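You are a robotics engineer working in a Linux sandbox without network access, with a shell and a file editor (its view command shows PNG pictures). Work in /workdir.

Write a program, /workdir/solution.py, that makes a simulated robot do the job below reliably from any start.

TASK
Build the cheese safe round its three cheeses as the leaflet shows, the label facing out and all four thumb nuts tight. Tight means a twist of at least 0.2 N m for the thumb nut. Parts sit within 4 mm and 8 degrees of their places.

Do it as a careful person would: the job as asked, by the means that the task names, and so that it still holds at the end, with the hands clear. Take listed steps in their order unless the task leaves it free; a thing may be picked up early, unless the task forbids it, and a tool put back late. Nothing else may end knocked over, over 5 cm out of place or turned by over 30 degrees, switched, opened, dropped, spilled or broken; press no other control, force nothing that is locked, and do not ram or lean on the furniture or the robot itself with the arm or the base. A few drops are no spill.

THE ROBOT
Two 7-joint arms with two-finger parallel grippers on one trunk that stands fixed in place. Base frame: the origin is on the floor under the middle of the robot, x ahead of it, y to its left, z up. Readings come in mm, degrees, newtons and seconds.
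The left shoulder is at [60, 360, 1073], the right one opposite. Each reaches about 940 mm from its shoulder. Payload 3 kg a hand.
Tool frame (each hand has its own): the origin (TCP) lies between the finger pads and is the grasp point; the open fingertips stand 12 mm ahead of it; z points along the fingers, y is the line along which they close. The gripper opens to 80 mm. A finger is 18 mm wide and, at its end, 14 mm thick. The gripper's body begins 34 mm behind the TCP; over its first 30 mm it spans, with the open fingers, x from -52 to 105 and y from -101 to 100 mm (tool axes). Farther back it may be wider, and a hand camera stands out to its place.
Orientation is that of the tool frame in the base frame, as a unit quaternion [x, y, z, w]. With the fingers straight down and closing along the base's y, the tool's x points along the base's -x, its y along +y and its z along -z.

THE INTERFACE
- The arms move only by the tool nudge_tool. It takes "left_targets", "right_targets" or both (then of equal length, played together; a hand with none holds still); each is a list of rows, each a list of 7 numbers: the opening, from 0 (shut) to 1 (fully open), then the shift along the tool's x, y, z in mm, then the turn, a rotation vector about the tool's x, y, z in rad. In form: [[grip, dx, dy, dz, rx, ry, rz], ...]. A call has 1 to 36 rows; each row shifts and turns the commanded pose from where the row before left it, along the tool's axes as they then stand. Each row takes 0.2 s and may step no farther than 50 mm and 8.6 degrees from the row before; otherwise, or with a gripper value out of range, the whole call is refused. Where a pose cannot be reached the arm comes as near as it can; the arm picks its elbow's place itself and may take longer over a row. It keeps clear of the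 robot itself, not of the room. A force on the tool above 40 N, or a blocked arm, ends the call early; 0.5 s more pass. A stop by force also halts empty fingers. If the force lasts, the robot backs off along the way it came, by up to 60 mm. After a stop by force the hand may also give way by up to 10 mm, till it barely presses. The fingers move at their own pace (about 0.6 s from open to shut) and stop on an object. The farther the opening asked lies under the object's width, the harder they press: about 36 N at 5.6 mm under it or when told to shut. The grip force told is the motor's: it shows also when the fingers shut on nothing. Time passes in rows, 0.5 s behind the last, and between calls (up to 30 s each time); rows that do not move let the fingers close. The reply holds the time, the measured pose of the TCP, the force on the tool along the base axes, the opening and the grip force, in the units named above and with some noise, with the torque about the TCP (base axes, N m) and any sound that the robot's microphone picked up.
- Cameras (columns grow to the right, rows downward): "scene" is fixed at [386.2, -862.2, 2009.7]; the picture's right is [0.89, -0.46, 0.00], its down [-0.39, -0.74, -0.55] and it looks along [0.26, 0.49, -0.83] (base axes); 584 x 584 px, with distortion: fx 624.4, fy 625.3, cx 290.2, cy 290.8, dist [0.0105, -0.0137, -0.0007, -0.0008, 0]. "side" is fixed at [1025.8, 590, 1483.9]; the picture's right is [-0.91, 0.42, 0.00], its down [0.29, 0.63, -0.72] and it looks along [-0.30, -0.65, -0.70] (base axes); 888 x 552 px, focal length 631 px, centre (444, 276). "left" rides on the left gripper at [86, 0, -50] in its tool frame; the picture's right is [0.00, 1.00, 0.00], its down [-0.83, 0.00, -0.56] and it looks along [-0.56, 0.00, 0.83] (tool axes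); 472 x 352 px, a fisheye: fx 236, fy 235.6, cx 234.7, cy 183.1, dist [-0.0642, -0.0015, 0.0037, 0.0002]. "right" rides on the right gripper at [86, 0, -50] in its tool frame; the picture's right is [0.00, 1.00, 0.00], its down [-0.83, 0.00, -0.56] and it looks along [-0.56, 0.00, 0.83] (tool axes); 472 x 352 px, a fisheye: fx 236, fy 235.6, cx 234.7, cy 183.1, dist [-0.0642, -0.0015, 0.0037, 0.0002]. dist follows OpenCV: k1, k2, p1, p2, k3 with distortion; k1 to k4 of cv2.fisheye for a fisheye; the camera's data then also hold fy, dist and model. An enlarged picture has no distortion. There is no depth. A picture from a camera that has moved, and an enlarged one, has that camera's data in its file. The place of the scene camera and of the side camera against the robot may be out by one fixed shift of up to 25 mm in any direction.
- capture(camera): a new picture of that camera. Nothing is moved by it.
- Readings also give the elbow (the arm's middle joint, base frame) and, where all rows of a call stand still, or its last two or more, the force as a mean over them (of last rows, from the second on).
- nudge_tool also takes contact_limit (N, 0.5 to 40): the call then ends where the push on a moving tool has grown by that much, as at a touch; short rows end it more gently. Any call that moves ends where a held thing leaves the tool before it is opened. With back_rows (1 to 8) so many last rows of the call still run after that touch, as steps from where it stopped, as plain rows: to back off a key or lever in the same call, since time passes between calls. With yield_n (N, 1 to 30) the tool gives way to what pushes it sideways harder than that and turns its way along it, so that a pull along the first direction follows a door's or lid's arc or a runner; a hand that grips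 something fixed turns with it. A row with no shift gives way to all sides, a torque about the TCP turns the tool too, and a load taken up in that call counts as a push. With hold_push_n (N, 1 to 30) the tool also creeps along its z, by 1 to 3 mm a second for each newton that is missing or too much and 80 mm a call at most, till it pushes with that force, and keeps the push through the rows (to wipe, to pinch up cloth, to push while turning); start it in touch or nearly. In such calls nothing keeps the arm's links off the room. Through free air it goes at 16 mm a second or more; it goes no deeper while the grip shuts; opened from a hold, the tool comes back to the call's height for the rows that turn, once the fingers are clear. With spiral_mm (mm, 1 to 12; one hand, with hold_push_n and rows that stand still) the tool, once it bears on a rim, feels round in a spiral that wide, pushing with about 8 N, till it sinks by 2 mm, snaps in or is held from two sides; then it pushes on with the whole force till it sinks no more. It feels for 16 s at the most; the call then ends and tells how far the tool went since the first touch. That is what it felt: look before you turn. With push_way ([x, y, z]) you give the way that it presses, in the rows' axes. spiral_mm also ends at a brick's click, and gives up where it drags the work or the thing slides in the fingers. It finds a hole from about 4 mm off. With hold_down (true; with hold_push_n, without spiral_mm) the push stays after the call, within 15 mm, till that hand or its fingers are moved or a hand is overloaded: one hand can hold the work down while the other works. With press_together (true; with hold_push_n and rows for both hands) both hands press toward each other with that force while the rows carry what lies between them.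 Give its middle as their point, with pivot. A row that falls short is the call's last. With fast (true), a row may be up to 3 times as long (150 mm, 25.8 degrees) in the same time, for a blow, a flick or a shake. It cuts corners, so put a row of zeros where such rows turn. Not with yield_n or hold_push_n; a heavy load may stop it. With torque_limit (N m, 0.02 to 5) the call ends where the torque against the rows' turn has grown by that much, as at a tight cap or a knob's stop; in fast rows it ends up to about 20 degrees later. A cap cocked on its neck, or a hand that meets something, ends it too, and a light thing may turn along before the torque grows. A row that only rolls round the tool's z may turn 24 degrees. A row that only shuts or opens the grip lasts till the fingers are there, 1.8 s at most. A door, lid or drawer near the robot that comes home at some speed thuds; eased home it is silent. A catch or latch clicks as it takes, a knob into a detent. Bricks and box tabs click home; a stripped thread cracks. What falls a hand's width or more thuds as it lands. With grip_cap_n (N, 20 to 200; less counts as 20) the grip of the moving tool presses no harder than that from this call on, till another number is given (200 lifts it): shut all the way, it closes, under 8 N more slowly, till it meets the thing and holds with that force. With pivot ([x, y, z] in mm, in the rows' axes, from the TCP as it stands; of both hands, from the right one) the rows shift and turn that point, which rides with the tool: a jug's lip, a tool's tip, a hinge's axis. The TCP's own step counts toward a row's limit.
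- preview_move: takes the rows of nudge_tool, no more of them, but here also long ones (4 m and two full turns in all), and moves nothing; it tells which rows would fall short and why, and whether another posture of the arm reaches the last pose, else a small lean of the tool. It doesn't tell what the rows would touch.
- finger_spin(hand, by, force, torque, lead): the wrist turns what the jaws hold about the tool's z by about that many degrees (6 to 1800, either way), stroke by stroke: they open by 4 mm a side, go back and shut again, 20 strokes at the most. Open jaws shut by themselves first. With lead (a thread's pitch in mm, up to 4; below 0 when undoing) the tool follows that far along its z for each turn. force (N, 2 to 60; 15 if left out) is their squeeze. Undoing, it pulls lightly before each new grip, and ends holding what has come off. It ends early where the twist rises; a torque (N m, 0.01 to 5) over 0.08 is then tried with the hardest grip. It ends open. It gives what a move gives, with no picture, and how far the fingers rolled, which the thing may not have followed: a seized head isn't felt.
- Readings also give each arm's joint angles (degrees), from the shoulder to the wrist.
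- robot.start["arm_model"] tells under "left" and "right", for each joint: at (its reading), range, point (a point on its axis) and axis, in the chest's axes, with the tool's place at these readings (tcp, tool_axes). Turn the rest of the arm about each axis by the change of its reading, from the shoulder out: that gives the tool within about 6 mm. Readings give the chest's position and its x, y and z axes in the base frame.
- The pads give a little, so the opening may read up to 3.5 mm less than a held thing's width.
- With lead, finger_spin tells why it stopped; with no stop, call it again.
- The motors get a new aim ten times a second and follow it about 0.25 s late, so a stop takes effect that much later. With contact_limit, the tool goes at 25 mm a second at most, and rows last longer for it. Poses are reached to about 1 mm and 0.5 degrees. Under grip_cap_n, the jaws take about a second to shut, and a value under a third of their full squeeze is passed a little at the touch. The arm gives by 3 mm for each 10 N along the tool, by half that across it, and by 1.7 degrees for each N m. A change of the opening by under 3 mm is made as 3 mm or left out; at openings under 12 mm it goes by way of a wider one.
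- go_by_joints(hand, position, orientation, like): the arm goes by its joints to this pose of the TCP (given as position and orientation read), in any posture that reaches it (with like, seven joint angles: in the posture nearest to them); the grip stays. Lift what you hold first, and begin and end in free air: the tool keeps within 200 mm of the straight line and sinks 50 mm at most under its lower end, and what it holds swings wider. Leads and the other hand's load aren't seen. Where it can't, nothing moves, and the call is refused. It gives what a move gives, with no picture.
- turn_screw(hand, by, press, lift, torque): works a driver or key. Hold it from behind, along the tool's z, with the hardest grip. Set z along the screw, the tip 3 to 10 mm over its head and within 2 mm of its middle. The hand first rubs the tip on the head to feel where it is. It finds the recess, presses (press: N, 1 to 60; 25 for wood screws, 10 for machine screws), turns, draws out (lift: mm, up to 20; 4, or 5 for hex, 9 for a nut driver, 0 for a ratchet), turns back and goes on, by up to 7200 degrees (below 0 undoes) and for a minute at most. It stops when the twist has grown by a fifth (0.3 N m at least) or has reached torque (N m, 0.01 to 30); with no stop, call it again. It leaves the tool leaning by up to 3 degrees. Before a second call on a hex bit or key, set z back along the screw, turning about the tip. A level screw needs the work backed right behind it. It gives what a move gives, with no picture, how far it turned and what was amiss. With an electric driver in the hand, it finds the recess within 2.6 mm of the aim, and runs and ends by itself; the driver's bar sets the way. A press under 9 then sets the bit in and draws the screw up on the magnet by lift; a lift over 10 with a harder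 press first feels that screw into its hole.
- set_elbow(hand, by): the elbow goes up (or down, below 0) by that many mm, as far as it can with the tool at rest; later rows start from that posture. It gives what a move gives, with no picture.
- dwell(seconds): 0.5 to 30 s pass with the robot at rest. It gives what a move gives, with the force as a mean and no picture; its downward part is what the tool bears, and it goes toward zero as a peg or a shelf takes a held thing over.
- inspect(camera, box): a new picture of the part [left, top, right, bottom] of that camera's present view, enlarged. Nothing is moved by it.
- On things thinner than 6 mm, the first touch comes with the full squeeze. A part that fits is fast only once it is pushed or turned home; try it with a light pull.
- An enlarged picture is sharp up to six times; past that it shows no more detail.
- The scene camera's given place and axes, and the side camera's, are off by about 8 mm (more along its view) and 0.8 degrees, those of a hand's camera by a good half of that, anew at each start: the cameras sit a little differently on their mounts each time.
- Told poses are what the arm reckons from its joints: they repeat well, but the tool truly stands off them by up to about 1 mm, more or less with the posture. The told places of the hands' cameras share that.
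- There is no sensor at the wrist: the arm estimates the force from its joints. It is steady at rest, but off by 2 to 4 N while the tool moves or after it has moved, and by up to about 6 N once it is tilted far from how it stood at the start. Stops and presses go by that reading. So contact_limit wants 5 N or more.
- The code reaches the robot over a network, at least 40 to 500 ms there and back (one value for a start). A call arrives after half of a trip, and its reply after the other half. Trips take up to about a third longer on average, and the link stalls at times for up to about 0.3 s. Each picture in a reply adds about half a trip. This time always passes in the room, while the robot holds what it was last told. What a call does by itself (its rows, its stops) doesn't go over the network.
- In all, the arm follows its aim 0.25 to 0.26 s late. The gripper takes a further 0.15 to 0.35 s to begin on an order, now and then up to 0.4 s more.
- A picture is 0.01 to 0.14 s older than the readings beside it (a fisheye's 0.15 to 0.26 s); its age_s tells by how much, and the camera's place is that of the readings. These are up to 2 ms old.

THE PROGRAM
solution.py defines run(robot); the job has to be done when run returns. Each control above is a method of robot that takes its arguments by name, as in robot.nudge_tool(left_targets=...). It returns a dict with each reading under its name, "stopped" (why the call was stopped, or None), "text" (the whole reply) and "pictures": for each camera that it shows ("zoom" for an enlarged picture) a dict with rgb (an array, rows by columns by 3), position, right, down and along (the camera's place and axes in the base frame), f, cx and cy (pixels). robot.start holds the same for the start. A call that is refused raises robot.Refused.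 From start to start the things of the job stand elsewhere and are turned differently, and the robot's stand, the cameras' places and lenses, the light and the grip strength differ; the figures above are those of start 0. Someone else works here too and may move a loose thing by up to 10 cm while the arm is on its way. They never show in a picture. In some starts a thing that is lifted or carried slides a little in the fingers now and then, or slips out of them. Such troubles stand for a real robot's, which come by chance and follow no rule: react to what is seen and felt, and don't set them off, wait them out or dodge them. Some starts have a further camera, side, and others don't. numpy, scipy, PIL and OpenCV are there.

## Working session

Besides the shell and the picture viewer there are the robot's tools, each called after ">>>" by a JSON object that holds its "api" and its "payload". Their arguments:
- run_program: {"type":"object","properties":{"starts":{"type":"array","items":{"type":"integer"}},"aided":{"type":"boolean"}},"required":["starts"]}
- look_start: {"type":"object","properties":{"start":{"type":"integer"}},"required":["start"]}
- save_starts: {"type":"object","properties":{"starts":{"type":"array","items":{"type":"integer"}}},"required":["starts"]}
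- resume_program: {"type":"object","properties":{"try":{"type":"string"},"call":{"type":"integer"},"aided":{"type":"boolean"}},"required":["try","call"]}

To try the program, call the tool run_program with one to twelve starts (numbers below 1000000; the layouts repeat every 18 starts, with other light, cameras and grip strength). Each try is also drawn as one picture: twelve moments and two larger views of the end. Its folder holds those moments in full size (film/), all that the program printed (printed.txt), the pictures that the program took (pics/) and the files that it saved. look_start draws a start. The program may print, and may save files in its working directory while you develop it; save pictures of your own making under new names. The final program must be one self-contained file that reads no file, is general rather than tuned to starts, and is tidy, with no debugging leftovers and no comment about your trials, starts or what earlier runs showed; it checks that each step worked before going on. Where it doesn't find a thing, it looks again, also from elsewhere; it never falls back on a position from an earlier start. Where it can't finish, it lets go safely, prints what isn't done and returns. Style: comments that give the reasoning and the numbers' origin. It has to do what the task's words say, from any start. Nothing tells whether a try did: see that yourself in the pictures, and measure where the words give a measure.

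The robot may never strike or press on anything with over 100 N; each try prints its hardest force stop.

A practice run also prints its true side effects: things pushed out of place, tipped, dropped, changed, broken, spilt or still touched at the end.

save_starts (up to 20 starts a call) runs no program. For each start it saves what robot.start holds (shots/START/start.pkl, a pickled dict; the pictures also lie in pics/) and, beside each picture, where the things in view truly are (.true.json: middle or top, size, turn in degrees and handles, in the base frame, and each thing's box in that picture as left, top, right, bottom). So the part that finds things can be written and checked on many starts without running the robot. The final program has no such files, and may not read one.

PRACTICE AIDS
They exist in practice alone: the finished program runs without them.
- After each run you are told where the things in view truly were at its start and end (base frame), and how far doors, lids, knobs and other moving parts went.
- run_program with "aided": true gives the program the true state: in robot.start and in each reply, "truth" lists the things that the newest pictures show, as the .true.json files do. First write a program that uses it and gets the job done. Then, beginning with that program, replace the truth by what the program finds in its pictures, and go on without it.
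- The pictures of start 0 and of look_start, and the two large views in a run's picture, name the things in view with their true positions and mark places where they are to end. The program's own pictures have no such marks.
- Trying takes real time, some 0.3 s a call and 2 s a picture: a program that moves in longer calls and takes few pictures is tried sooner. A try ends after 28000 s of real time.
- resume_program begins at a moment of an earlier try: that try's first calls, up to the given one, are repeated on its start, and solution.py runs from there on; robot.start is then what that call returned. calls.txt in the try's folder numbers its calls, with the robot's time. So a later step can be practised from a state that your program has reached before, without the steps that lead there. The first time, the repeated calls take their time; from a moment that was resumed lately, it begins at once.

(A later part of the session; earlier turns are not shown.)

```bash
cd /workdir; wc -l dev/*.py; ls runs | tail -20
```

```text
   168 dev/arms.py
   367 dev/bench.py
    16 dev/build.py
   809 dev/builder.py
    51 dev/devtools.py
    30 dev/e1.py
    42 dev/e2.py
    15 dev/e3.py
    28 dev/e4.py
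    20 dev/e5.py
     9 dev/ed.py
    27 dev/f1.py
   108 dev/fake.py
   258 dev/finder.py
    89 dev/geo.py
    56 dev/lib0.py
     9 dev/load.py
     9 dev/m1.py
    23 dev/m2.py
    33 dev/m3.py
    17 dev/m4.py
    17 dev/m5.py
    65 dev/meas.py
    13 dev/mont.py
     7 dev/pics.py
    23 dev/rec.py
   148 dev/routes.py
   272 dev/shapes.py
     6 dev/t1.py
    12 dev/t2.py
     6 dev/t3.py
    18 dev/t4.py
    19 dev/t5.py
    17 dev/t6.py
    12 dev/t7.py
    26 dev/v1.py
    31 dev/v2.py
    39 dev/v3.py
    25 dev/v4.py
    13 dev/v5.py
   400 dev/vision.py
   103 dev/wrapdev.py
     6 dev/x1.py
    52 dev/x2.py
    17 dev/x3.py
   139 dev/x4.py
   139 dev/x4t.py
  3809 total
012_start3
012_start5
013_start0
013_start1
013_start2
013_start3
013_start4
013_start5
014_start18
014_start19
014_start20
014_start21
014_start22
014_start23
015_start0
015_start2
015_start21
015_start23
015_start4
015_start5
```

```bash
cd /workdir/dev; cat builder.py
```

```text
# ----------------------------------------------------------------------------
# Grips
# ----------------------------------------------------------------------------

NUT_HOLD = 15.0     # the TCP's height over a nut's underside
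# The same for the cheeses, with their widths there: low down, where the cone is nearly upright too.
CHEESE_HOLDS = {"goat cheese": (15, 44.8), "washed cheese": (16, 44), "ashed cheese": (17, 42)}


def roof_grips():
    """By the handle. Where the arm is too short for that the hand leans; the light roof turns with the pads."""
    return [Grip(tool_pose(0, 0, 27, yaw, 0, lean), 16, 19, hover=70, drawback=abs(lean),
                 settled=tool_pose(0, 0, 27, yaw))
            for lean in (0, 3, -3, 6, -6, 9, -9, 12, -12) for yaw in (0, 180)]


def rim_grips():
    """One finger in the base's recess, one outside its long edge. Off the middle,
    away from the camera's side, so that the camera clears the rod."""
    return [Grip(tool_pose(-side * along, 69.7 * edge, 27.5, 90 - 90 * side), 46.6, 5, hover=60)
            for along in (15, 22, 30) for side in (-1, 1) for edge in (-1, 1)]


def rack_grips():
    """By an end bar, 11 mm towards the camera, so that the rod passes between the hand's body and the camera."""
    return [Grip(tool_pose(82 * end, 11 * side, 25.5, 90 * side), 8, 15, hover=70)
            for end in (-1, 1) for side in (-1, 1)]


def cheese_grips(kind):
    """A little towards the rack's middle, which keeps the hand's body off the rods, or farther, past the posts.
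    A cheese is round, so the hand may come from any side; squarely across the slate is best."""
    height, width = CHEESE_HOLDS[kind]
    depth = SHAPES[kind].high[2] - height + 12
    return [Grip(turn("z", about) @ tool_pose(-inward * np.sign(CHEESES[kind]), 0, height, yaw), width, depth,
                 hover=depth + 25, drawback=abs(about) / 10 + 4 * inward, shut=width - 3.5)
            for inward in (3, 7) for about in range(-90, 90, 15) for yaw in (0, 180)]


def post_grips():
    """At the very top, so that the hand's body stays 4 mm over the rod when the post is home."""
    return [Grip(tool_pose(0, 0, POST_HEIGHT - 8, yaw), 26, 20) for yaw in (0, 90, 180, 270)]


def corner_grips(panel):
    """A top corner, with the hand tilted back in the panel's plane. That reaches
    farther, and leaves the top rail free for the other hand."""
    half = panel.shape.high[0]
    return [Grip(tool_pose(end * (half - inward), 0, PANEL_HEIGHT - 0.8 * inward, 90 - 90 * end, -tilt), 6,
                 1.3 * inward + 12, drawback=(12 - inward) + abs(tilt - 45) / 5, margin=12 if panel.has_fallen else 6.5)
            for end in (-1, 1) for inward in (12, 9, 6) for tilt in (35, 45, 55, 65)]


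def rail_grip(panel, end):
    """The top rail, upright, so near one end that the camera looks down on that end's face."""
    return Grip(tool_pose(end * (panel.shape.high[0] - 42), 0, PANEL_HEIGHT - 8, 90 - 90 * end), 6, 20)


def nut_grips():
    """The fingertips end 3 mm over the nut's underside. It has no front, so its own x is taken along the tool's."""
    return [Grip(tool_pose(0, 0, NUT_HOLD, yaw), 25, 15, settled=tool_pose(0, 0, NUT_HOLD, 0))
            for yaw in range(0, 360, 15)]


class RightingGrip(Grip):
    """Only good for standing a part up."""


def righting_grips(part):
    """For a toppled post, nut or cheese: the fingers close level and across its axis, and stop short of the table.
    The nearer the hand is to that axis, the less it has to tilt to stand the part up."""
    if part.kind in CHEESE_HOLDS:
        height, width = CHEESE_HOLDS[part.kind]
        heights, short, shut = [height], 3, width - 3.5
    else:
        heights, width, short, shut = ([118, 108], 26, 5, 0) if part.kind == "post" else ([6], 25, 7, 0)
    up = part.pose[2, :3]
    level = np.degrees(np.arctan2(up[1], up[0])) + 90
    abouts = range(0, 180, 30) if up[2] < -0.95 else [level if part.shape.is_round else 90 * round(level / 90)]
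    return [RightingGrip(turn("z", about) @ tool_pose(0, 0, height, yaw, tilt) @ shift(z=-short), width,
                         0.7 * width + 8, hover=0.7 * width + 33, drawback=abs(tilt) / 2, shut=shut)
            for tilt in sorted(range(-175, 185, 10), key=abs) for about in abouts for yaw in (90, 270) for height in heights]


def pressing_grips(panel):
    """The tips of the open fingers on a rail or a stile of a panel that lies; on the lowest, if it is propped up."""
    half = panel.shape.high[0]
    spots = apply(panel.pose, [(0, 0, 7), (half - 10, 0, 60), (0, 0, RAIL + 7), (10 - half, 0, 60)]) + 15 * UP
    return [Grip(inverse(panel.pose) @ tool_pose(*spot, yaw_of(panel.pose) + 90 * (i + 1) + about), 47, 0)
            for i, spot in enumerate(spots) if spot[2] < spots[:, 2].min() + 7 for about in (0, 180)]


# ----------------------------------------------------------------------------
# The job
# ----------------------------------------------------------------------------

CHEESES = {"goat cheese": -52, "ashed cheese": 0, "washed cheese": 52}     # along the rack, as the leaflet shows
# Each panel with the rods that it stands between. The front is the base's -y side.
WALLS = [("long panel", ((-95, 70), (95, 70))), ("short panel", ((95, -70), (95, 70))),
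         ("short panel", ((-95, -70), (-95, 70))), ("labelled panel", ((-95, -70), (95, -70)))]
POST_YAWS = {(-95, -70): 0, (95, -70): 90, (95, 70): 180, (-95, 70): 270}     # both grooves face along the walls

# All fits have about 1 mm of play. Where a part lands on a rim, these steps to the side are tried in turn.
SIDESTEPS = [(0, 0), (0, 0), (0.7, 0.7), (-0.7, -0.7), (0.7, -0.7), (-0.7, 0.7), (1.3, 0), (-1.3, 0), (0, 1.3), (0, -1.3)]
GROOVE_STEPS = [0, 0, 1.2, -1.2, 0.5, -0.5, 2.3, -2.3]

# A panel goes in one corner at a time. Each stage names the corner that it tests (0 near, 1 far) and its
# poses: the near corner's distance from its groove's floor, its depth, and how much higher the far corner is.
# Backing the near end against its groove's floor gives the far corner all of the play.
ENTRY = [(0, [(2.5, 4, 10)]), (1, [(-0.2, 4, 7), (-0.3, 7, 1.5)]), (1, [(0.3, 15, 0.5)])]

PITCH = 1.0         # of the rods' M6 thread
STROKE = 280.0      # what the wrist can turn through, with 15 degrees to spare at each end
TIGHT = 0.2         # N m, as the task asks


def slide_goal(panel):
    """A panel that lies flat can't be pinched. Its goal is the table's front edge before the left arm, with the grip
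    at a top corner 35 mm out in the air. If it is propped up, it first goes 70 mm downhill, off its prop."""
    slope = panel.pose[:2, 1] * np.sign(panel.pose[2, 1])
    if np.linalg.norm(slope) > np.sin(np.radians(7)):
        aim = panel.middle[:2] + 70 * slope / np.linalg.norm(slope)
        return lambda carried, yaws: 20 * (np.linalg.norm(carried(panel.shape.middle)[..., :2] - aim, axis=-1) - 8).clip(0)
    grip = min(corner_grips(panel), key=lambda grip: grip.drawback - (panel.pose @ grip.pose)[2, 1])
    fingers = (panel.pose @ grip.pose)[:3, 2]
    heading = np.degrees(np.arctan2(fingers[1], fingers[0])) - yaw_of(panel.pose)

    def goal_cost(carried, yaws):
        x, y, _ = np.moveaxis(carried(grip.pose[:3, 3]), -1, 0)
        misses = np.abs(x - TABLE_AREA[0][0] + 35) - 6, np.abs(y - 210) - 210, np.abs(wrap(yaws + heading)) - 15
        return 20 * np.clip(misses, 0, None).sum(0)

    return goal_cost


class Builder(Bench):
    def __init__(self, robot):
        super().__init__(robot)
        self.surveys = 0
        self.shaken = False     # has something come down near the cheeses?
        self.label_side = -1    # the sign of y on the labelled panel's outer face

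    def steps(self):
        steps = [("look round", self.survey), ("clear the roof out of the way", self.park_roof),
                 ("bring the base within reach", self.fetch_base), ("rack", self.fit_rack),
                 ("slide the base to the work place", self.slide_to_work)]
        steps += [(kind, partial(self.set_cheese, kind)) for kind in CHEESES]
        steps += [(f"post {i + 1}", partial(self.set_post, rod)) for i, rod in enumerate(RODS)]
        steps += [(kind, partial(self.set_panel, kind, rods)) for kind, rods in WALLS]
        steps += [("roof", self.set_roof)]
        steps += [(f"nut {i + 1}", partial(self.set_nut, rod)) for i, rod in enumerate(RODS)]
        return steps

    def carry_out(self, step):
        """A step takes up from wherever its part is, so after a mishap it can simply be begun again."""
        for attempt in range(10):
            try:
                if attempt:
                    self.get_clear()
                    self.shaken |= any(np.linalg.norm((part.middle - self.base.place)[:2]) < 250 for part in self.lost)
                    self.find_lost()
                for arm in self.arms:
                    self.ease_posture(arm)
                step()
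                break
            except Mishap as mishap:
                print(f"Starting the step again: {mishap}.")
        else:
            raise Failure("it went wrong ten times")
        # Once a wall stands, the hand can't get at the cheeses any more.
        if self.shaken and not any(part.kind in PANELS for part in self.built()):
            self.shaken = False
            self.carry_out(self.check_cheeses)

    # -- what is where

    def find(self, kind, views, count=1, foot=0.0):
        """Add so many parts of this kind, standing `foot` mm over the table, to the known ones."""
        for pose, _ in candidates(views, SHAPES[kind], *TABLE_AREA, count + 8, shift(z=foot)):
            part = Part(kind, pose)
            if overlaps(part, self.parts):
                continue
            reach = 14 if kind in PANELS else 6     # a panel's top says little about where it ends
            support = fit(best_views(part, views), {part: freedom(part)}, self.parts, reach)[part]
            if support > 0.4 and not overlaps(part, self.parts):
                self.parts.append(part)
                if len(self.all_of(kind)) == count:
                    return
        raise Mishap(f"a {kind} is not to be seen")

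    def survey(self):
        """Each new attempt looks from other places."""
        self.parts, views, sightings = [], [], []
        jog = np.array([-8, 30, 0, 10]) * (-1) ** self.surveys * ((self.surveys + 1) // 2)
        self.surveys += 1
        for arm in self.arms:
            arm.camera.mount = nominal_mount()
        for stances in LOOK_ROUND:
            views += self.look_from(np.array(stances) + jog)
            if not self.parts:
                for view in views:
                    learn_table_tone(view)
                for kind in ("base", "roof"):
                    found = candidates(views[1:], SHAPES[kind], *TABLE_AREA, 1)
                    if not found:
                        raise Mishap(f"the {kind} is not to be seen")
                    self.parts.append(Part(kind, nearest_turn(found[0][0], -90, 180)))
            for view in views[-2:]:
                for part in self.parts:
                    seen = apply(view.seen_pose(part), part.shape.points)
                    if view.shows(seen).mean() > 0.7 and np.linalg.norm(seen, axis=1).mean() < 520:
                        arm = getattr(self, view.camera.hand)
                        sightings.append(sighting(self.enlarged(arm, apply(part.pose, part.shape.points), 15), part))
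        cameras = [trace.view.camera for trace in calibrate(filter(None, sightings))]
        if min(cameras.count(arm.camera) for arm in self.arms) < 2:
            raise Mishap("too little was seen to tell how the cameras sit")
        for kind, count, foot in [("rack", 1, 0), ("slate", 1, 0), *[(cheese, 1, SLATE_TOP) for cheese in CHEESES],
                                  ("post", 4, 0), ("nut", 4, 0), ("labelled panel", 1, STAND_FLOOR),
                                  ("long panel", 1, STAND_FLOOR)]:
            self.find(kind, views, count, foot)
        # The short panels, half hidden, stand in the stand's two inner slots; each is looked at again before use.
        first, last = self.all_of(*PANELS)
        last.pose = nearest_turn(last.pose, yaw_of(first.pose), 180)
        self.parts += [Part("short panel", between(first.pose, last.pose, share)) for share in (1 / 3, 2 / 3)]
        for cheese in self.all_of(*CHEESES):
            cheese.pose = nearest_turn(placed(*cheese.place, yaw_of(self.all_of("slate")[0].pose)), -90, 180)
        self.parts += [Part("stand", panel.pose @ shift(z=-STAND_FLOOR)) for panel in self.all_of(*PANELS)]

    # -- step 1: the base, where the right arm reaches all four rods

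    def park_roof(self):
        """The base has to pass where the roof lies. The roof waits at the table's
        right end, crosswise, with its middle 60 mm inside the edge."""
        arm = self.right
        roof = self.fetch("roof", roof_grips())
        self.lift(arm, 15)
        cloud = self.cloud()
        spots = [placed(x, TABLE_AREA[0][1] + 60, TABLE, yaw) for x in range(680, 780, 30) for yaw in (0, 180)]
        self.put_down(arm, max(spots, key=lambda spot: clearance(self.tool_for(arm, spot), 16, cloud, roof)
                               - abs(arm.twist(self.tool_for(arm, spot))) / 5))

    def slide_base(self, grip, goal_cost):
        """With the fingers shut on the base or its rack."""
        arm, base = self.right, self.base
        moves = slide_route(arm, base, grip, self.cloud([base, *self.built()]), 0, np.arange(-45, 46, 5), goal_cost)
        if moves is None:
            raise Failure("there is no way to slide the base to where the arm can work on it")
        hold = inverse(arm.aim) @ base.pose
        try:
            self.move({arm: [move @ arm.aim for move in moves[::-2][::-1]]}, step=30, settle=1)
        finally:
            base.pose = arm.pose @ hold
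            base.pose = placed(*base.place[:2], TABLE, yaw_of(base.pose))
            self.follow(base)

    def rack_seat(self, grip, spare):
        """The rack's seat, turned either way, at which the arm can keep this grip; None if there is none."""
        seats = placed(0, 0, FLOOR, 0), placed(0, 0, FLOOR, 180)
        return next((seat for seat in seats if self.right.reaches(self.base.pose @ seat @ grip.pose, spare)), None)

    def fetch_base(self):
        arm, base = self.right, self.base

        def goal_cost(carried, yaws):
            spare = np.max([arm.spare_reach(carried(grip.pose[:3, 3])) for grip in rack_grips()], 0)
            return np.where(spare > 35, 0, np.inf)

        for _ in range(3):
            if any(self.rack_seat(grip, 20) is not None for grip in rack_grips()):
                return
            grip = self.take(arm, base, rim_grips())
            if not grip:
                raise Failure("the base is out of reach")
            self.leave(arm)
            self.slide_base(grip, goal_cost)
            self.let_go(arm)
            self.check_base(arm)
        raise Failure("the base doesn't come along")
< truncated lines 281-537 >
...e 32)), limit=10.0)
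                return True
        return False

    def plan_slide(self, panel):
        """The arm, grip and moves that bring a toppled panel nearest to its goal. Loose nuts don't count, as they
        can be moved, nor does what it already lies on."""
        goal_cost, cloud = slide_goal(panel), self.cloud([panel, *self.loose("nut")])
        level = placed(*panel.middle[:2], TABLE, yaw_of(panel.pose))
        extent = np.abs(apply(inverse(level) @ panel.pose, panel.shape.hull)).max(0)
        cloud = cloud[(np.abs(apply(inverse(level), cloud)) > extent + 8)[:, :2].any(1)]
        best, least = None, np.inf
        for arm, grip in product(self.arms, pressing_grips(panel)):
            moves = least > 0 and self.best_grip(arm, panel, [grip]) and slide_route(
                arm, panel, grip, cloud, 75, np.arange(-180, 181, 10), goal_cost)
            if moves and len(moves) > 1:
                end = moves[-1] @ panel.pose
                cost = goal_cost(partial(apply, end), yaw_of(end))
                if cost < least:
                    best, least = (arm, grip, moves), cost
        if best is None:
            raise Failure(f"the {panel.kind} can be neither taken nor slid where it is")
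        return best

    def slide_panel(self, panel):
        """The pads grip wood better than the table does, so a panel that lies follows fingertips that press on it."""
        arm, grip, moves = self.plan_slide(panel)
        swept = np.vstack([apply(move @ panel.pose, panel.shape.skin) for move in moves])
        for nut in self.loose("nut"):
            for mover in self.right, self.left:
                if room_map(swept, ROOM)(nut.place) < 22 and self.take(mover, nut, nut_grips()):
                    self.lift(mover, 15)
                    self.put_down(mover, self.free_spot(mover, swept))
                    break
        tool = panel.pose @ grip.pose
        self.travel(arm, raised(tool, 20), grip.opening)
        self.lost.append(panel)
        self.feel(arm, raised(tool, -10), step=2.0)
        hold = inverse(arm.pose) @ panel.pose
        self.play({arm: arm.rows([move @ arm.aim for move in moves], 15, 5)}, hold_push_n=10)
        panel.pose = arm.pose @ hold
        self.play({arm: arm.rows([raised(arm.aim, 40)], 20)})
        self.get_clear()
        self.find_lost()

    def fetch_panel(self, kind):
        """From the stand by way of the left hand; or from wherever it has ended up."""
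        panel = min(self.loose(kind), key=lambda part: (part.home is None, np.linalg.norm(part.place - self.left.shoulder)))
        for arm in self.arms:
            if arm.held not in (None, panel):
                self.put_down(arm, self.free_spot(arm))
        slides = 0
        while not panel.hand and not self.take_panel(panel):
            if not panel.has_fallen or slides == 6:
                raise Failure(f"the {kind} can't be taken where it is")
            self.slide_panel(panel)
            slides += 1
        if self.left.held:
            self.hand_over(panel)
        return panel

    def check_panel_hold(self):
        """Across the pads by its edges, between them by its end face. Returns that face as it looks now."""
        arm, panel = self.right, self.right.held
        view, before = self.view_of_held(arm), panel.pose
        fit([view], {panel: ACROSS_PADS}, reach=4)
        panel.pose = EndFace(view, panel).measured_pose()
        if panel.pose is None or fit([view], {panel: ACROSS_PADS}, reach=0)[panel] < 0.45:
            panel.pose = before
            raise Mishap(f"the {panel.kind} doesn't sit in the fingers as it did")
        return EndFace(view, panel)

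    def wall(self, rods, seen=False):
        """A frame at the floor of the first rod's groove, level with the posts' tops, with x towards
        the other groove; on request from pictures, as each post has 1 mm of play on its rod."""
        arm = self.right
        tops = [Part("post top", self.base.pose @ placed(*rod, EAVES, POST_YAWS[rod])) for rod in rods]
        for top in tops if seen else ():
            expected, view = top.pose, self.enlarged(arm, apply(top.pose, top.shape.skin), 8)
            if not view or fit([view], {top: IN_SOCKET}, [self.base, arm.held], 4)[top] < 0.7 or gap(expected, top.pose)[0] > 5:
                raise Mishap("a post's top can't be made out")
        near, far = (top.place + GROOVE * max(top.pose[:3, :2].T, key=lambda axis: axis @ (other.place - top.place))
                     for top, other in (tops, tops[::-1]))
        return placed(*near[:2], self.base.place[2] + EAVES, np.degrees(np.arctan2(*(far - near)[1::-1])))

    def tool_at_wall(self, wall, along, depth, rise=0.0, near=0.0, far=0.0):
        """Where the tool has to be for the held panel's lower corner on the camera's side to be `along` from
        its groove's floor and `depth` deep, the far corner `rise` higher, and the two `near` and `far` aside."""
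        panel = self.right.held
        half, end = panel.shape.high[0], np.sign(panel.pose[0, 0])
        lie = turn("z", np.degrees((far - near) / (2 * half))) @ turn("y", -np.degrees(rise / (2 * half)))
        return wall @ shift(along, near, -depth) @ lie @ inverse(panel.pose @ placed(end * half, 0, 0, 90 + 90 * end))

    def enter_grooves(self, rods, aside):
        """Returns the wall's frame and the sidesteps with which both corners went in."""
        arm, misses = self.right, [0, 0]
        while max(misses) < len(GROOVE_STEPS):
            # Right over its slot the panel would hide one of the posts, and the other would hide its foot.
            self.travel(arm, self.tool_at_wall(self.wall(rods), 1, -36, 0, aside, aside))
            face = self.check_panel_hold()
            self.check_base(arm)
            wall, sidesteps = self.wall(rods, seen=True), [GROOVE_STEPS[count] for count in misses]
            along, _, rise = ENTRY[0][1][0]
            self.move({arm: [self.tool_at_wall(wall, along, depth, rise, *sidesteps) for depth in (-36, -4)]}, settle=1)
            for corner, poses in ENTRY:
                # A corner that lands on a post swings the panel by 2 degrees or more; a rub, by a third of that.
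                if any(self.feel(arm, self.tool_at_wall(wall, *pose, *sidesteps), 6.0, 1.5) > 1.5 for pose in poses) \
                        or EndFace(self.view_of_held(arm), arm.held).moved_since(face) > 0.5:
                    misses[corner] += 1
                    break
            else:
                return wall, sidesteps
            self.feel(arm, raised(arm.aim, 50), limit=12.0)
        raise Mishap(f"the {arm.held.kind} doesn't find its grooves")

    def set_panel(self, kind, rods):
        arm, panel = self.right, self.fetch_panel(kind)
        middle = apply(self.base.pose, (*np.mean(rods, 0), DECK))
        outward = (middle - self.base.place) * (1, 1, 0)

        def drawback(rods):
            tool = self.tool_at_wall(self.wall(rods), 0, 0)
            label_inside = kind == "labelled panel" and self.label_side * (tool @ panel.pose)[:3, 1] @ outward < 0
            return abs(arm.twist(tool)) + 1000 * label_inside

        rods = min((rods, rods[::-1]), key=drawback)
        # The panel is measured beside its slot: outside, against the table, where the arm allows that.
        aside = 45 * np.sign(self.wall(rods)[:3, 1] @ outward)
        if not arm.is_at_ease(self.tool_at_wall(self.wall(rods), 1, -36, 0, aside, aside)):
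            aside = -aside
        wall, sidesteps = self.enter_grooves(rods, aside)
        self.lower(self.tool_at_wall(wall, 0.8, EAVES - DECK - 4, 0, *sidesteps))
        if self.feel(arm, self.tool_at_wall(wall, 0.8, EAVES - DECK + 1, 0, *sidesteps), 6.0, 1.5) > 3.5:
            raise Mishap(f"the {kind} doesn't reach the base")
        yaw = yaw_of(inverse(self.base.pose) @ self.pose_of(panel))
        seat = placed(*np.mean(rods, 0), DECK, 90 * round(yaw / 90))
        self.let_go(arm)
        heading = np.degrees(np.arctan2(outward[1], outward[0]))
        faces = [tool_pose(*middle[:2], TABLE + ROD_TOP + 40, heading + turned) for turned in (0, 30, -30, 50, -50)]
        self.see_seated(panel, seat, next(pose for pose in faces if abs(arm.twist(pose)) < 125))
        if kind == "labelled panel":
            self.label_side = label_side(self.enlarged(arm, apply(panel.pose, panel.shape.skin)), panel)
            if self.label_side * panel.pose[:3, 1] @ outward < 0:
                raise Mishap("the label faces inward")
        panel.seat = seat

    # -- step 7: the roof

    def set_roof(self):
        arm, seat, mouth = self.right, shift(z=EAVES), ROD_TOP - EAVES
        if arm.held or self.on_base(self.all_of("roof")[0]):
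            self.put_down(arm, self.fetch("roof", roof_grips()).home)
        # The held roof hides everything, so the rods are looked at first, from where the hand will be.
        self.travel(arm, self.base.pose @ tool_pose(0, 0, ROD_TOP + 90, 0), 80)
        self.check_base(arm)
        self.fetch("roof", roof_grips())
        seat = min((seat, seat @ turn("z", 180)),
                   key=lambda seat: abs(arm.twist(self.tool_for(arm, self.base.pose @ seat))))
        self.bring_over(seat, mouth + 14, see_base=False)
        target = self.ease_in(self.base.pose @ seat, mouth + 4, mouth - 8, may_swing=True)
        self.lower(self.tool_for(arm, target, 4))
        if self.feel(arm, self.tool_for(arm, target, -1.5), 6.0, 1.5) > 4:
            raise Mishap("the roof doesn't reach the posts")
        self.release(seat)

    # -- step 8: the nuts

    def is_on_rod(self, nut, rod):
        x, y, z = apply(inverse(self.base.pose), self.pose_of(nut)[:3, 3])
        return np.hypot(x - rod[0], y - rod[1]) < 8 and EAVES < z < ROD_TOP - 3

    def find_rod(self, rod):
        """Its tip, from two sides at right angles; the wrist ends wound back for the first stroke."""
        arm, tip = self.right, Part("rod end", self.base.pose @ shift(*rod, ROD_TOP))
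        views = []
        for twist in (STROKE / 2 - 90, STROKE / 2):
            self.travel(arm, self.tool_for(arm, placed(*tip.place, arm.easy_yaw(tip.place) + twist), 22))
            views.append(self.enlarged(arm, apply(tip.pose, tip.shape.skin), 10))
        if fit(views, {tip: STANDING_ROUND}, reach=5)[tip] < 0.5:
            raise Mishap("the rod's tip can't be made out")
        return placed(*tip.place, arm.easy_yaw(tip.place) + STROKE / 2)

    def start_nut(self, rod):
        """A nut slides 6 mm onto its rod before the thread takes. Set on the tip up to 2 mm off, it
        centres itself when it is turned under a light push."""
        arm = self.right
        for _ in range(3):
            nut = self.fetch("nut", nut_grips())
            place = apply(self.base.pose, (*rod, ROD_TOP))
            self.bring_over(placed(*rod, ROD_TOP, arm.easy_yaw(place) + STROKE / 2 - 90 - yaw_of(self.base.pose)), 22)
            if abs(nut.place[2] - NUT_HOLD) < 2:
                break
            # It has slid, and may hang askew: it is set on the roof, between the rod and the handle, and taken anew.
            spot = apply(self.base.pose, (0.55 * rod[0], 0.8 * rod[1], EAVES + ROOF))
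            self.put_down(arm, placed(*spot, yaw_of(self.pose_of(nut))))
        else:
            raise Mishap("the nut keeps sliding in the fingers")
        tip = self.find_rod(rod)
        self.move({arm: [self.tool_for(arm, tip, 3)]}, settle=1)
        for way in (1, -1, 1):
            self.feel(arm, raised(arm.aim, tip[2, 3] - 7 - (arm.aim @ nut.pose)[2, 3]), 6.0, 1.2)
            if self.pose_of(nut)[2, 3] < tip[2, 3] - 3.5:
                return nut
            self.play({arm: arm.rows([raised(arm.aim, -1.5)], 1.0) + arm.roll(way * STROKE)})
        raise Mishap("the nut doesn't go onto its rod")

    def stroke(self, nut, shut, degrees=STROKE, step=23.9):
        """Wind the wrist back with open fingers if need be, shut them, and turn the nut, following it down its
        thread. Once it is home the pads slip, at a twist that goes with their squeeze and can't harm the thread."""
        arm, rows = self.right, []
        if arm.twist(arm.aim) - degrees < -STROKE / 2 - 5:
            arm.opening = 33.0
            upright = tool_pose(*arm.aim[:2, 3], nut.place[2] + NUT_HOLD, yaw_of(arm.aim))
            rows = arm.still(1) + arm.rows([upright], 5.0) + arm.roll(arm.twist(arm.aim) - STROKE / 2)
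        arm.opening = shut
        if self.play({arm: rows + arm.still(1)}, grip_cap_n=32) or not arm.pinches(arm.grip):
            raise Mishap("the nut isn't between the fingers")
        lead = min(PITCH * degrees / 360, nut.place[2] - self.base.place[2] - EAVES - ROOF)
        stopped = self.play({arm: arm.rows([raised(arm.aim, -lead)], 1.0) + arm.roll(degrees, step) + arm.still(2)})
        nut.pose = shift(*arm.pose[:2, 3], nut.place[2] - lead)
        if stopped:
            raise Mishap(stopped)

    def felt_twist(self, nut):
        """The twist that the nut holds against a short turn, less the reading with open fingers. Friction in
        the wrist's joints hides a changing part of it, so the best of several tries counts."""
        arm, best = self.right, 0.0
        for _ in range(8):
            self.stroke(nut, 0.0, 6, 2)
            held = arm.moment[2]
            self.set_opening(arm, 33.0)
            best = max(best, held - arm.moment[2])
            if best >= TIGHT:
                break
        return best

    def set_nut(self, rod):
        arm = self.right
        nut = next((nut for nut in self.loose("nut") if self.is_on_rod(nut, rod)), None)
        if nut is None or not (arm.held or self.take(arm, nut, nut_grips())):
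            nut = self.start_nut(rod)
        self.leave(arm)
        # Six turns, or eight strokes, bring it onto the roof. They are made with the lightest grip, the last with a firm one.
        for light_strokes in (8, 3, 3):
            for _ in range(light_strokes):
                self.stroke(nut, 22.0)
            self.stroke(nut, 0.0, step=12)
            twist = self.felt_twist(nut)
            if twist > TIGHT / 2:   # a free nut reads a quarter at most
                break
        else:
            raise Mishap("the nut doesn't come tight")
        if twist < TIGHT:
            print(f"A nut has come to its stop, but only {twist:.2f} N m of its twist could be felt.")
        self.let_go(arm)
        self.check_base(arm)
        seat = shift(*rod, EAVES + ROOF)
        self.see_seated(nut, seat, arm.aim)
        nut.seat = seat


def run(robot):
    builder = Builder(robot)
    steps = builder.steps()
    for number, (name, step) in enumerate(steps):
        try:
            builder.carry_out(step)
        except Exception as error:      # whatever it was, nothing may stay in the hands
            print(f"Giving up at '{name}': {error}. Not done: {', '.join(name for name, _ in steps[number:])}.")
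            break
    else:
        print("The cheese safe is built.")
    builder.stand_down()
```

```bash
cd /workdir/dev; sed -n 275,545p builder.py
```

```text
                raise Failure("the base is out of reach")
            self.leave(arm)
            self.slide_base(grip, goal_cost)
            self.let_go(arm)
            self.check_base(arm)
        raise Failure("the base doesn't come along")

    # -- setting parts in

    def loose(self, kind):
        return [part for part in self.all_of(kind) if part.seat is None]

    def on_base(self, part):
        return (np.abs(apply(inverse(self.base.pose), self.pose_of(part)[:3, 3])[:2]) < self.base.shape.high[:2]).all()

    def check_base(self, arm):
        """See where the base is now; under the roof it is hidden, and the roof tells instead."""
        self.base.pose = placed(*self.base.place[:2], TABLE, yaw_of(self.base.pose))
        self.follow(self.base)
        board = next((part for part in self.built() if part.kind == "roof"), self.base)
        if not (self.look(arm, board) or self.look(arm, board, reach=18)):
            self.lost.append(board)
            raise Mishap("the base isn't where it was")
        self.follow(board)

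    def is_ready(self, arm, kind):
        return arm is self.right and arm.held.kind == kind and not isinstance(arm.grip, RightingGrip)

    def fetch(self, kind, grips):
        """Get a part of this kind into the right hand, and clear of what bore it. The left hand
        passes on, over the table, what lies too far; what has toppled is stood up first."""
        for _ in range(10):
            for arm in self.arms:
                if arm.held and not self.is_ready(arm, kind):
                    self.put_down(arm, self.free_spot(arm))
            if self.right.held:
                return self.right.held
            parts = sorted(self.loose(kind), key=lambda part: np.linalg.norm(part.place - self.base.place))
            choices = ((arm, part, righting_grips(part) if part.has_fallen else grips)
                       for arm in (self.right, self.left) for part in parts)
            choice = next((choice for choice in choices if self.best_grip(*choice)), None)
            if choice is None:
                raise Failure(f"no {kind} can be taken where it is")
            arm, part, _ = choice
            if self.take(*choice):
                if self.on_base(part):
                    self.withdraw(arm)
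                self.lift(arm, 24 if kind == "post" else 15)    # over the nuts, and the slate
        raise Mishap(f"no {kind} came to hand")

    def bring_over(self, seat, height, see_hold=True, see_base=True):
        """Hold the part `height` mm over its seat, by pictures of how it sits in the fingers and of the base."""
        arm = self.right
        for _ in range(3):
            before = self.tool_for(arm, self.base.pose @ seat, height)
            self.travel(arm, before)
            if see_hold:
                self.check_hold(arm)
            if see_base:
                self.check_base(arm)
            distance, angle = gap(before, self.tool_for(arm, self.base.pose @ seat, height))
            if distance < 3 and angle < 2:
                return

    def lower(self, goal):
        """Slide the held part down its guides. A stop may be no more than a rub, so it gets three tries."""
        arm = self.right
        for _ in range(3):
            if self.feel(arm, goal) < 2.5:
                return
            self.lift(arm, 3)
        raise Mishap(f"the {arm.held.kind} sticks on its way down")

    def ease_in(self, target, above, below, may_swing):
        """Lower the held part from `above` to `below` mm over the target. Where it lands on a rim
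        instead, the hand feels that or the part swings in the fingers: try again a little to the side.
        Returns the target as it was met."""
        arm = self.right
        for sidestep in SIDESTEPS:
            aim = target @ shift(*sidestep)
            self.move({arm: [self.tool_for(arm, aim, above)]}, settle=1)
            touched, hold = self.feel(arm, self.tool_for(arm, aim, below), 6.0, 1.5) > 4, arm.held.pose
            swung = may_swing and not touched and self.check_hold(arm, SWUNG) > 1.5
            arm.held.pose = hold
            if not touched and not swung:
                return aim
            self.lift(arm, above - below + 8 if may_swing else 3)
            if may_swing:
                self.check_hold(arm)
        raise Mishap(f"the {arm.held.kind} doesn't go in")

    def see_seated(self, part, seat, viewpoint):
        """See that the part has stayed in its seat; from a second side, if in doubt.
        Along the line of sight a picture is good to about 1.5 mm."""
        arm = self.right
        for pose in (viewpoint, raised(viewpoint, 110) @ turn("z", 50 * np.sign(arm.twist(viewpoint)))):
            if gap(arm.aim, pose)[0] > 1:
                self.travel(arm, arm.within_reach(pose))
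            part.pose = self.base.pose @ seat
            seen = self.look(arm, part, sigma=STANDING_ROUND if part.shape.is_round else SEATED)
            distance, angle = gap(part.pose, self.base.pose @ seat)
            if seen and distance < 3.5 and angle < 5:
                return
            if part.kind != "roof":     # which hides the base
                self.check_base(arm)
        raise Mishap(f"the {part.kind} doesn't sit right")

    def release(self, seat):
        arm, part = self.right, self.right.held
        self.let_go(arm)
        self.see_seated(part, seat, arm.aim)
        part.seat = seat

    # -- step 2: the rack

    def fit_rack(self):
        arm, rack = self.right, self.all_of("rack")[0]
        if arm.held and self.rack_seat(arm.grip, 8) is None:
            self.put_down(arm, rack.home)       # the base has been moved
        if not arm.held:
            self.fetch_base()
            rack.pose = nearest_turn(rack.pose, yaw_of(self.base.pose), 180)
        grips = [grip for grip in rack_grips() if self.rack_seat(grip, 15) is not None]
        for grip in grips:
            grip.drawback = abs(yaw_of(self.rack_seat(grip, 15))) / 10     # it is turned round only if need be
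        self.fetch("rack", grips)
        seat = self.rack_seat(arm.grip, 8)
        self.bring_over(seat, ROD_TOP)
        self.move({arm: [self.tool_for(arm, self.base.pose @ seat, 19)]}, step=25, settle=1)
        self.check_hold(arm)
        self.check_base(arm)
        self.ease_in(self.base.pose @ seat, 9, -1, may_swing=True)
        self.release(seat)

    def slide_to_work(self):
        arm, rack = self.right, self.all_of("rack")[0]

        def spare_reach(carried):
            return np.min([arm.spare_reach(carried((*rod, ROD_TOP + POST_HEIGHT))) for rod in RODS], 0)

        def goal_cost(carried, yaws):
            spare = spare_reach(carried)
            return np.where(spare > 25, 4 * np.abs(wrap(yaws + 90)) + 3 * np.maximum(80 - spare, 0), np.inf)

        grip = self.take(arm, rack, rack_grips())
        if not grip:
            raise Failure("the rack's bar is out of reach")
        self.leave(arm)
        self.follow(rack)
        self.slide_base(Grip(rack.seat @ grip.pose, grip.width, grip.depth), goal_cost)
        self.let_go(arm)
        self.lift(arm, 100)
        self.check_base(arm)
        if spare_reach(partial(apply, self.base.pose)) < 15:
            raise Mishap("the base hasn't come along")

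    # -- step 3: the cheeses

    def set_cheese(self, kind):
        """Each keeps the turn that it had on the slate, as far as the rods leave the hand room for that."""
        arm = self.right
        self.fetch(kind, cheese_grips(kind))
        cloud = self.cloud()

        def cost(seat):
            tool = self.tool_for(arm, self.base.pose @ seat)
            cramped = clearance(tool, arm.grip.opening, cloud) < 1.5 or not arm.reaches(tool)
            return abs(yaw_of(seat)) + 1000 * cramped

        seat = min((placed(CHEESES[kind], 0, FLOOR + SLAT_TOP, yaw) for yaw in range(-180, 180, 15)), key=cost)
        self.bring_over(seat, 20)
        self.move({arm: [self.tool_for(arm, self.base.pose @ seat, 5)]})
        self.feel(arm, self.tool_for(arm, self.base.pose @ seat, -0.5), 6.0, 1.5)
        self.release(seat)

    def check_cheeses(self):
        """Look at those that have been set; one that has been pushed loses its seat and is set again."""
        arm = self.right
        for cheese in self.all_of(*CHEESES):
            if cheese.seat is not None:
                seat, cheese.seat = cheese.seat, None
                self.see_seated(cheese, seat, self.lookout(arm, self.base.pose @ tool_pose(seat[0, 3], 0, 110, 0)))
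                cheese.seat = seat
            elif cheese.home is not None:
                self.set_cheese(cheese.kind)

    # -- step 4: the posts

    def set_post(self, rod):
        arm, seat, mouth = self.right, placed(*rod, FLOOR, POST_YAWS[rod]), ROD_TOP - FLOOR
        self.fetch("post", [grip for grip in post_grips() if abs(arm.twist(self.base.pose @ seat @ grip.pose)) < 135])
        self.travel(arm, self.against_table(arm, self.tool_for(arm, self.base.pose @ seat, mouth + 28)))
        self.check_hold(arm)
        self.bring_over(seat, mouth + 14, see_hold=False)
        target = self.ease_in(self.base.pose @ seat, mouth + 3, mouth - 6, may_swing=False)
        self.lower(self.tool_for(arm, target, 12))
        self.stir_in(self.base.pose @ seat)
        self.release(seat)

    def stir_in(self, target):
        """The socket has less play than the rod, so the post often lands on its rim, 6 mm high. Lightly
        pressed, and swung round its top by a degree, its foot goes round the rod until it drops in."""
        arm = self.right
        for press in (0.6, 1.0, 0.3, 1.4, 0.6, 1.0):
            if self.feel(arm, self.tool_for(arm, target, -1.5), 6.0, 1.5) < 4:
                return
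            pressed = self.tool_for(arm, target, self.pose_of(arm.held)[2, 3] - target[2, 3] - press)
            swings = [turn("z", way) @ turn("y", 1.0) @ turn("z", -way) for way in range(0, 540, 45)]
            self.move({arm: [pressed @ swing for swing in swings] + [pressed]})
        raise Mishap("the post doesn't go into its socket")

    # -- steps 5 and 6: the panels

    def hand_over_pose(self, yaw):
        """The left hand's, with the panel turned like this and low over the barest place that both arms reach."""
        left, panel, cloud = self.left, self.left.held, self.cloud()
        room = room_map(cloud, ROOM)
        tools = [self.tool_for(left, placed(*spot, TABLE + 10, yaw)) for spot in lattice((680, -160), (780, -40), 20)]
        tools.sort(key=lambda tool: -room(apply(tool @ panel.pose, panel.shape.skin)).min())
        for height, tool in product(range(0, 200, 5), tools):
            tool = raised(tool, height)
            if (left.reaches(tool, 25) and clearance(tool, left.grip.opening, cloud, panel) > 8
                    and clearance(tool @ shift(z=-left.grip.hover), left.grip.opening, cloud) > 12):
                return tool
        raise Failure("there is no room to hand the panel over")

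    def hand_over(self, panel):
        """The left hand holds the panel out, far end to the right, just over the table;
        the right one looks at its face and at its end, and takes it by the top rail."""
        left, right = self.left, self.right
        end = -np.sign(left.grip.pose[0, 3])
        grip = rail_grip(panel, end)
        self.travel(left, self.hand_over_pose(-90 * end))
        self.leave(left)
        try:
            above = panel.pose @ grip.pose @ shift(z=-grip.hover)
            views = []
            for pose in (above @ shift(65, 25, -30) @ turn("z", 65), above):
                self.travel(right, pose, grip.opening, make_room=False)
                views.append(self.enlarged(right, apply(panel.pose, panel.shape.skin), 10))
            if fit(views, {panel: HELD_OUT}, self.in_room(), 16, FROM_AFAR)[panel] < 0.4:
                raise Mishap(f"the {panel.kind} can't be made out in the left hand")
            if panel.kind == "labelled panel":
                self.label_side = label_side(views[0], panel)
            self.reach_round(right, panel, grip)
            self.close_on(right, panel, grip)
        except Mishap:
            panel.pose, panel.hand, left.held = inverse(left.pose) @ panel.pose, left.name, panel
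            raise
        self.let_go(left)

    def take_panel(self, panel):
        """Returns whether a hand has a grip on it. Only the left one comes in level, and only with its y up."""
        def is_handy(arm, grip):
            _, y_up, z_up = (panel.pose @ grip.pose)[2, :3]
            return z_up < -0.4 or arm is self.left and y_up > 0.7

        choices = [(self.left, corner_grips(panel)), (self.right, [rail_grip(panel, -1), rail_grip(panel, 1)])]
        on_base = self.on_base(panel)
        for arm, grips in choices[::-1] if on_base else choices:
            if self.take(arm, panel, [grip for grip in grips if is_handy(arm, grip)]):
                panel.shape = SHAPES[panel.kind]
                self.feel(arm, arm.within_reach(raised(arm.aim, 160 if on_base else 32)), limit=10.0)
                return True
        return False

    def plan_slide(self, panel):
        """The arm, grip and moves that bring a toppled panel nearest to its goal. Loose nuts don't count, as they
        can be moved, nor does what it already lies on."""
        goal_cost, cloud = slide_goal(panel), self.cloud([panel, *self.loose("nut")])
        level = placed(*panel.middle[:2], TABLE, yaw_of(panel.pose))
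```

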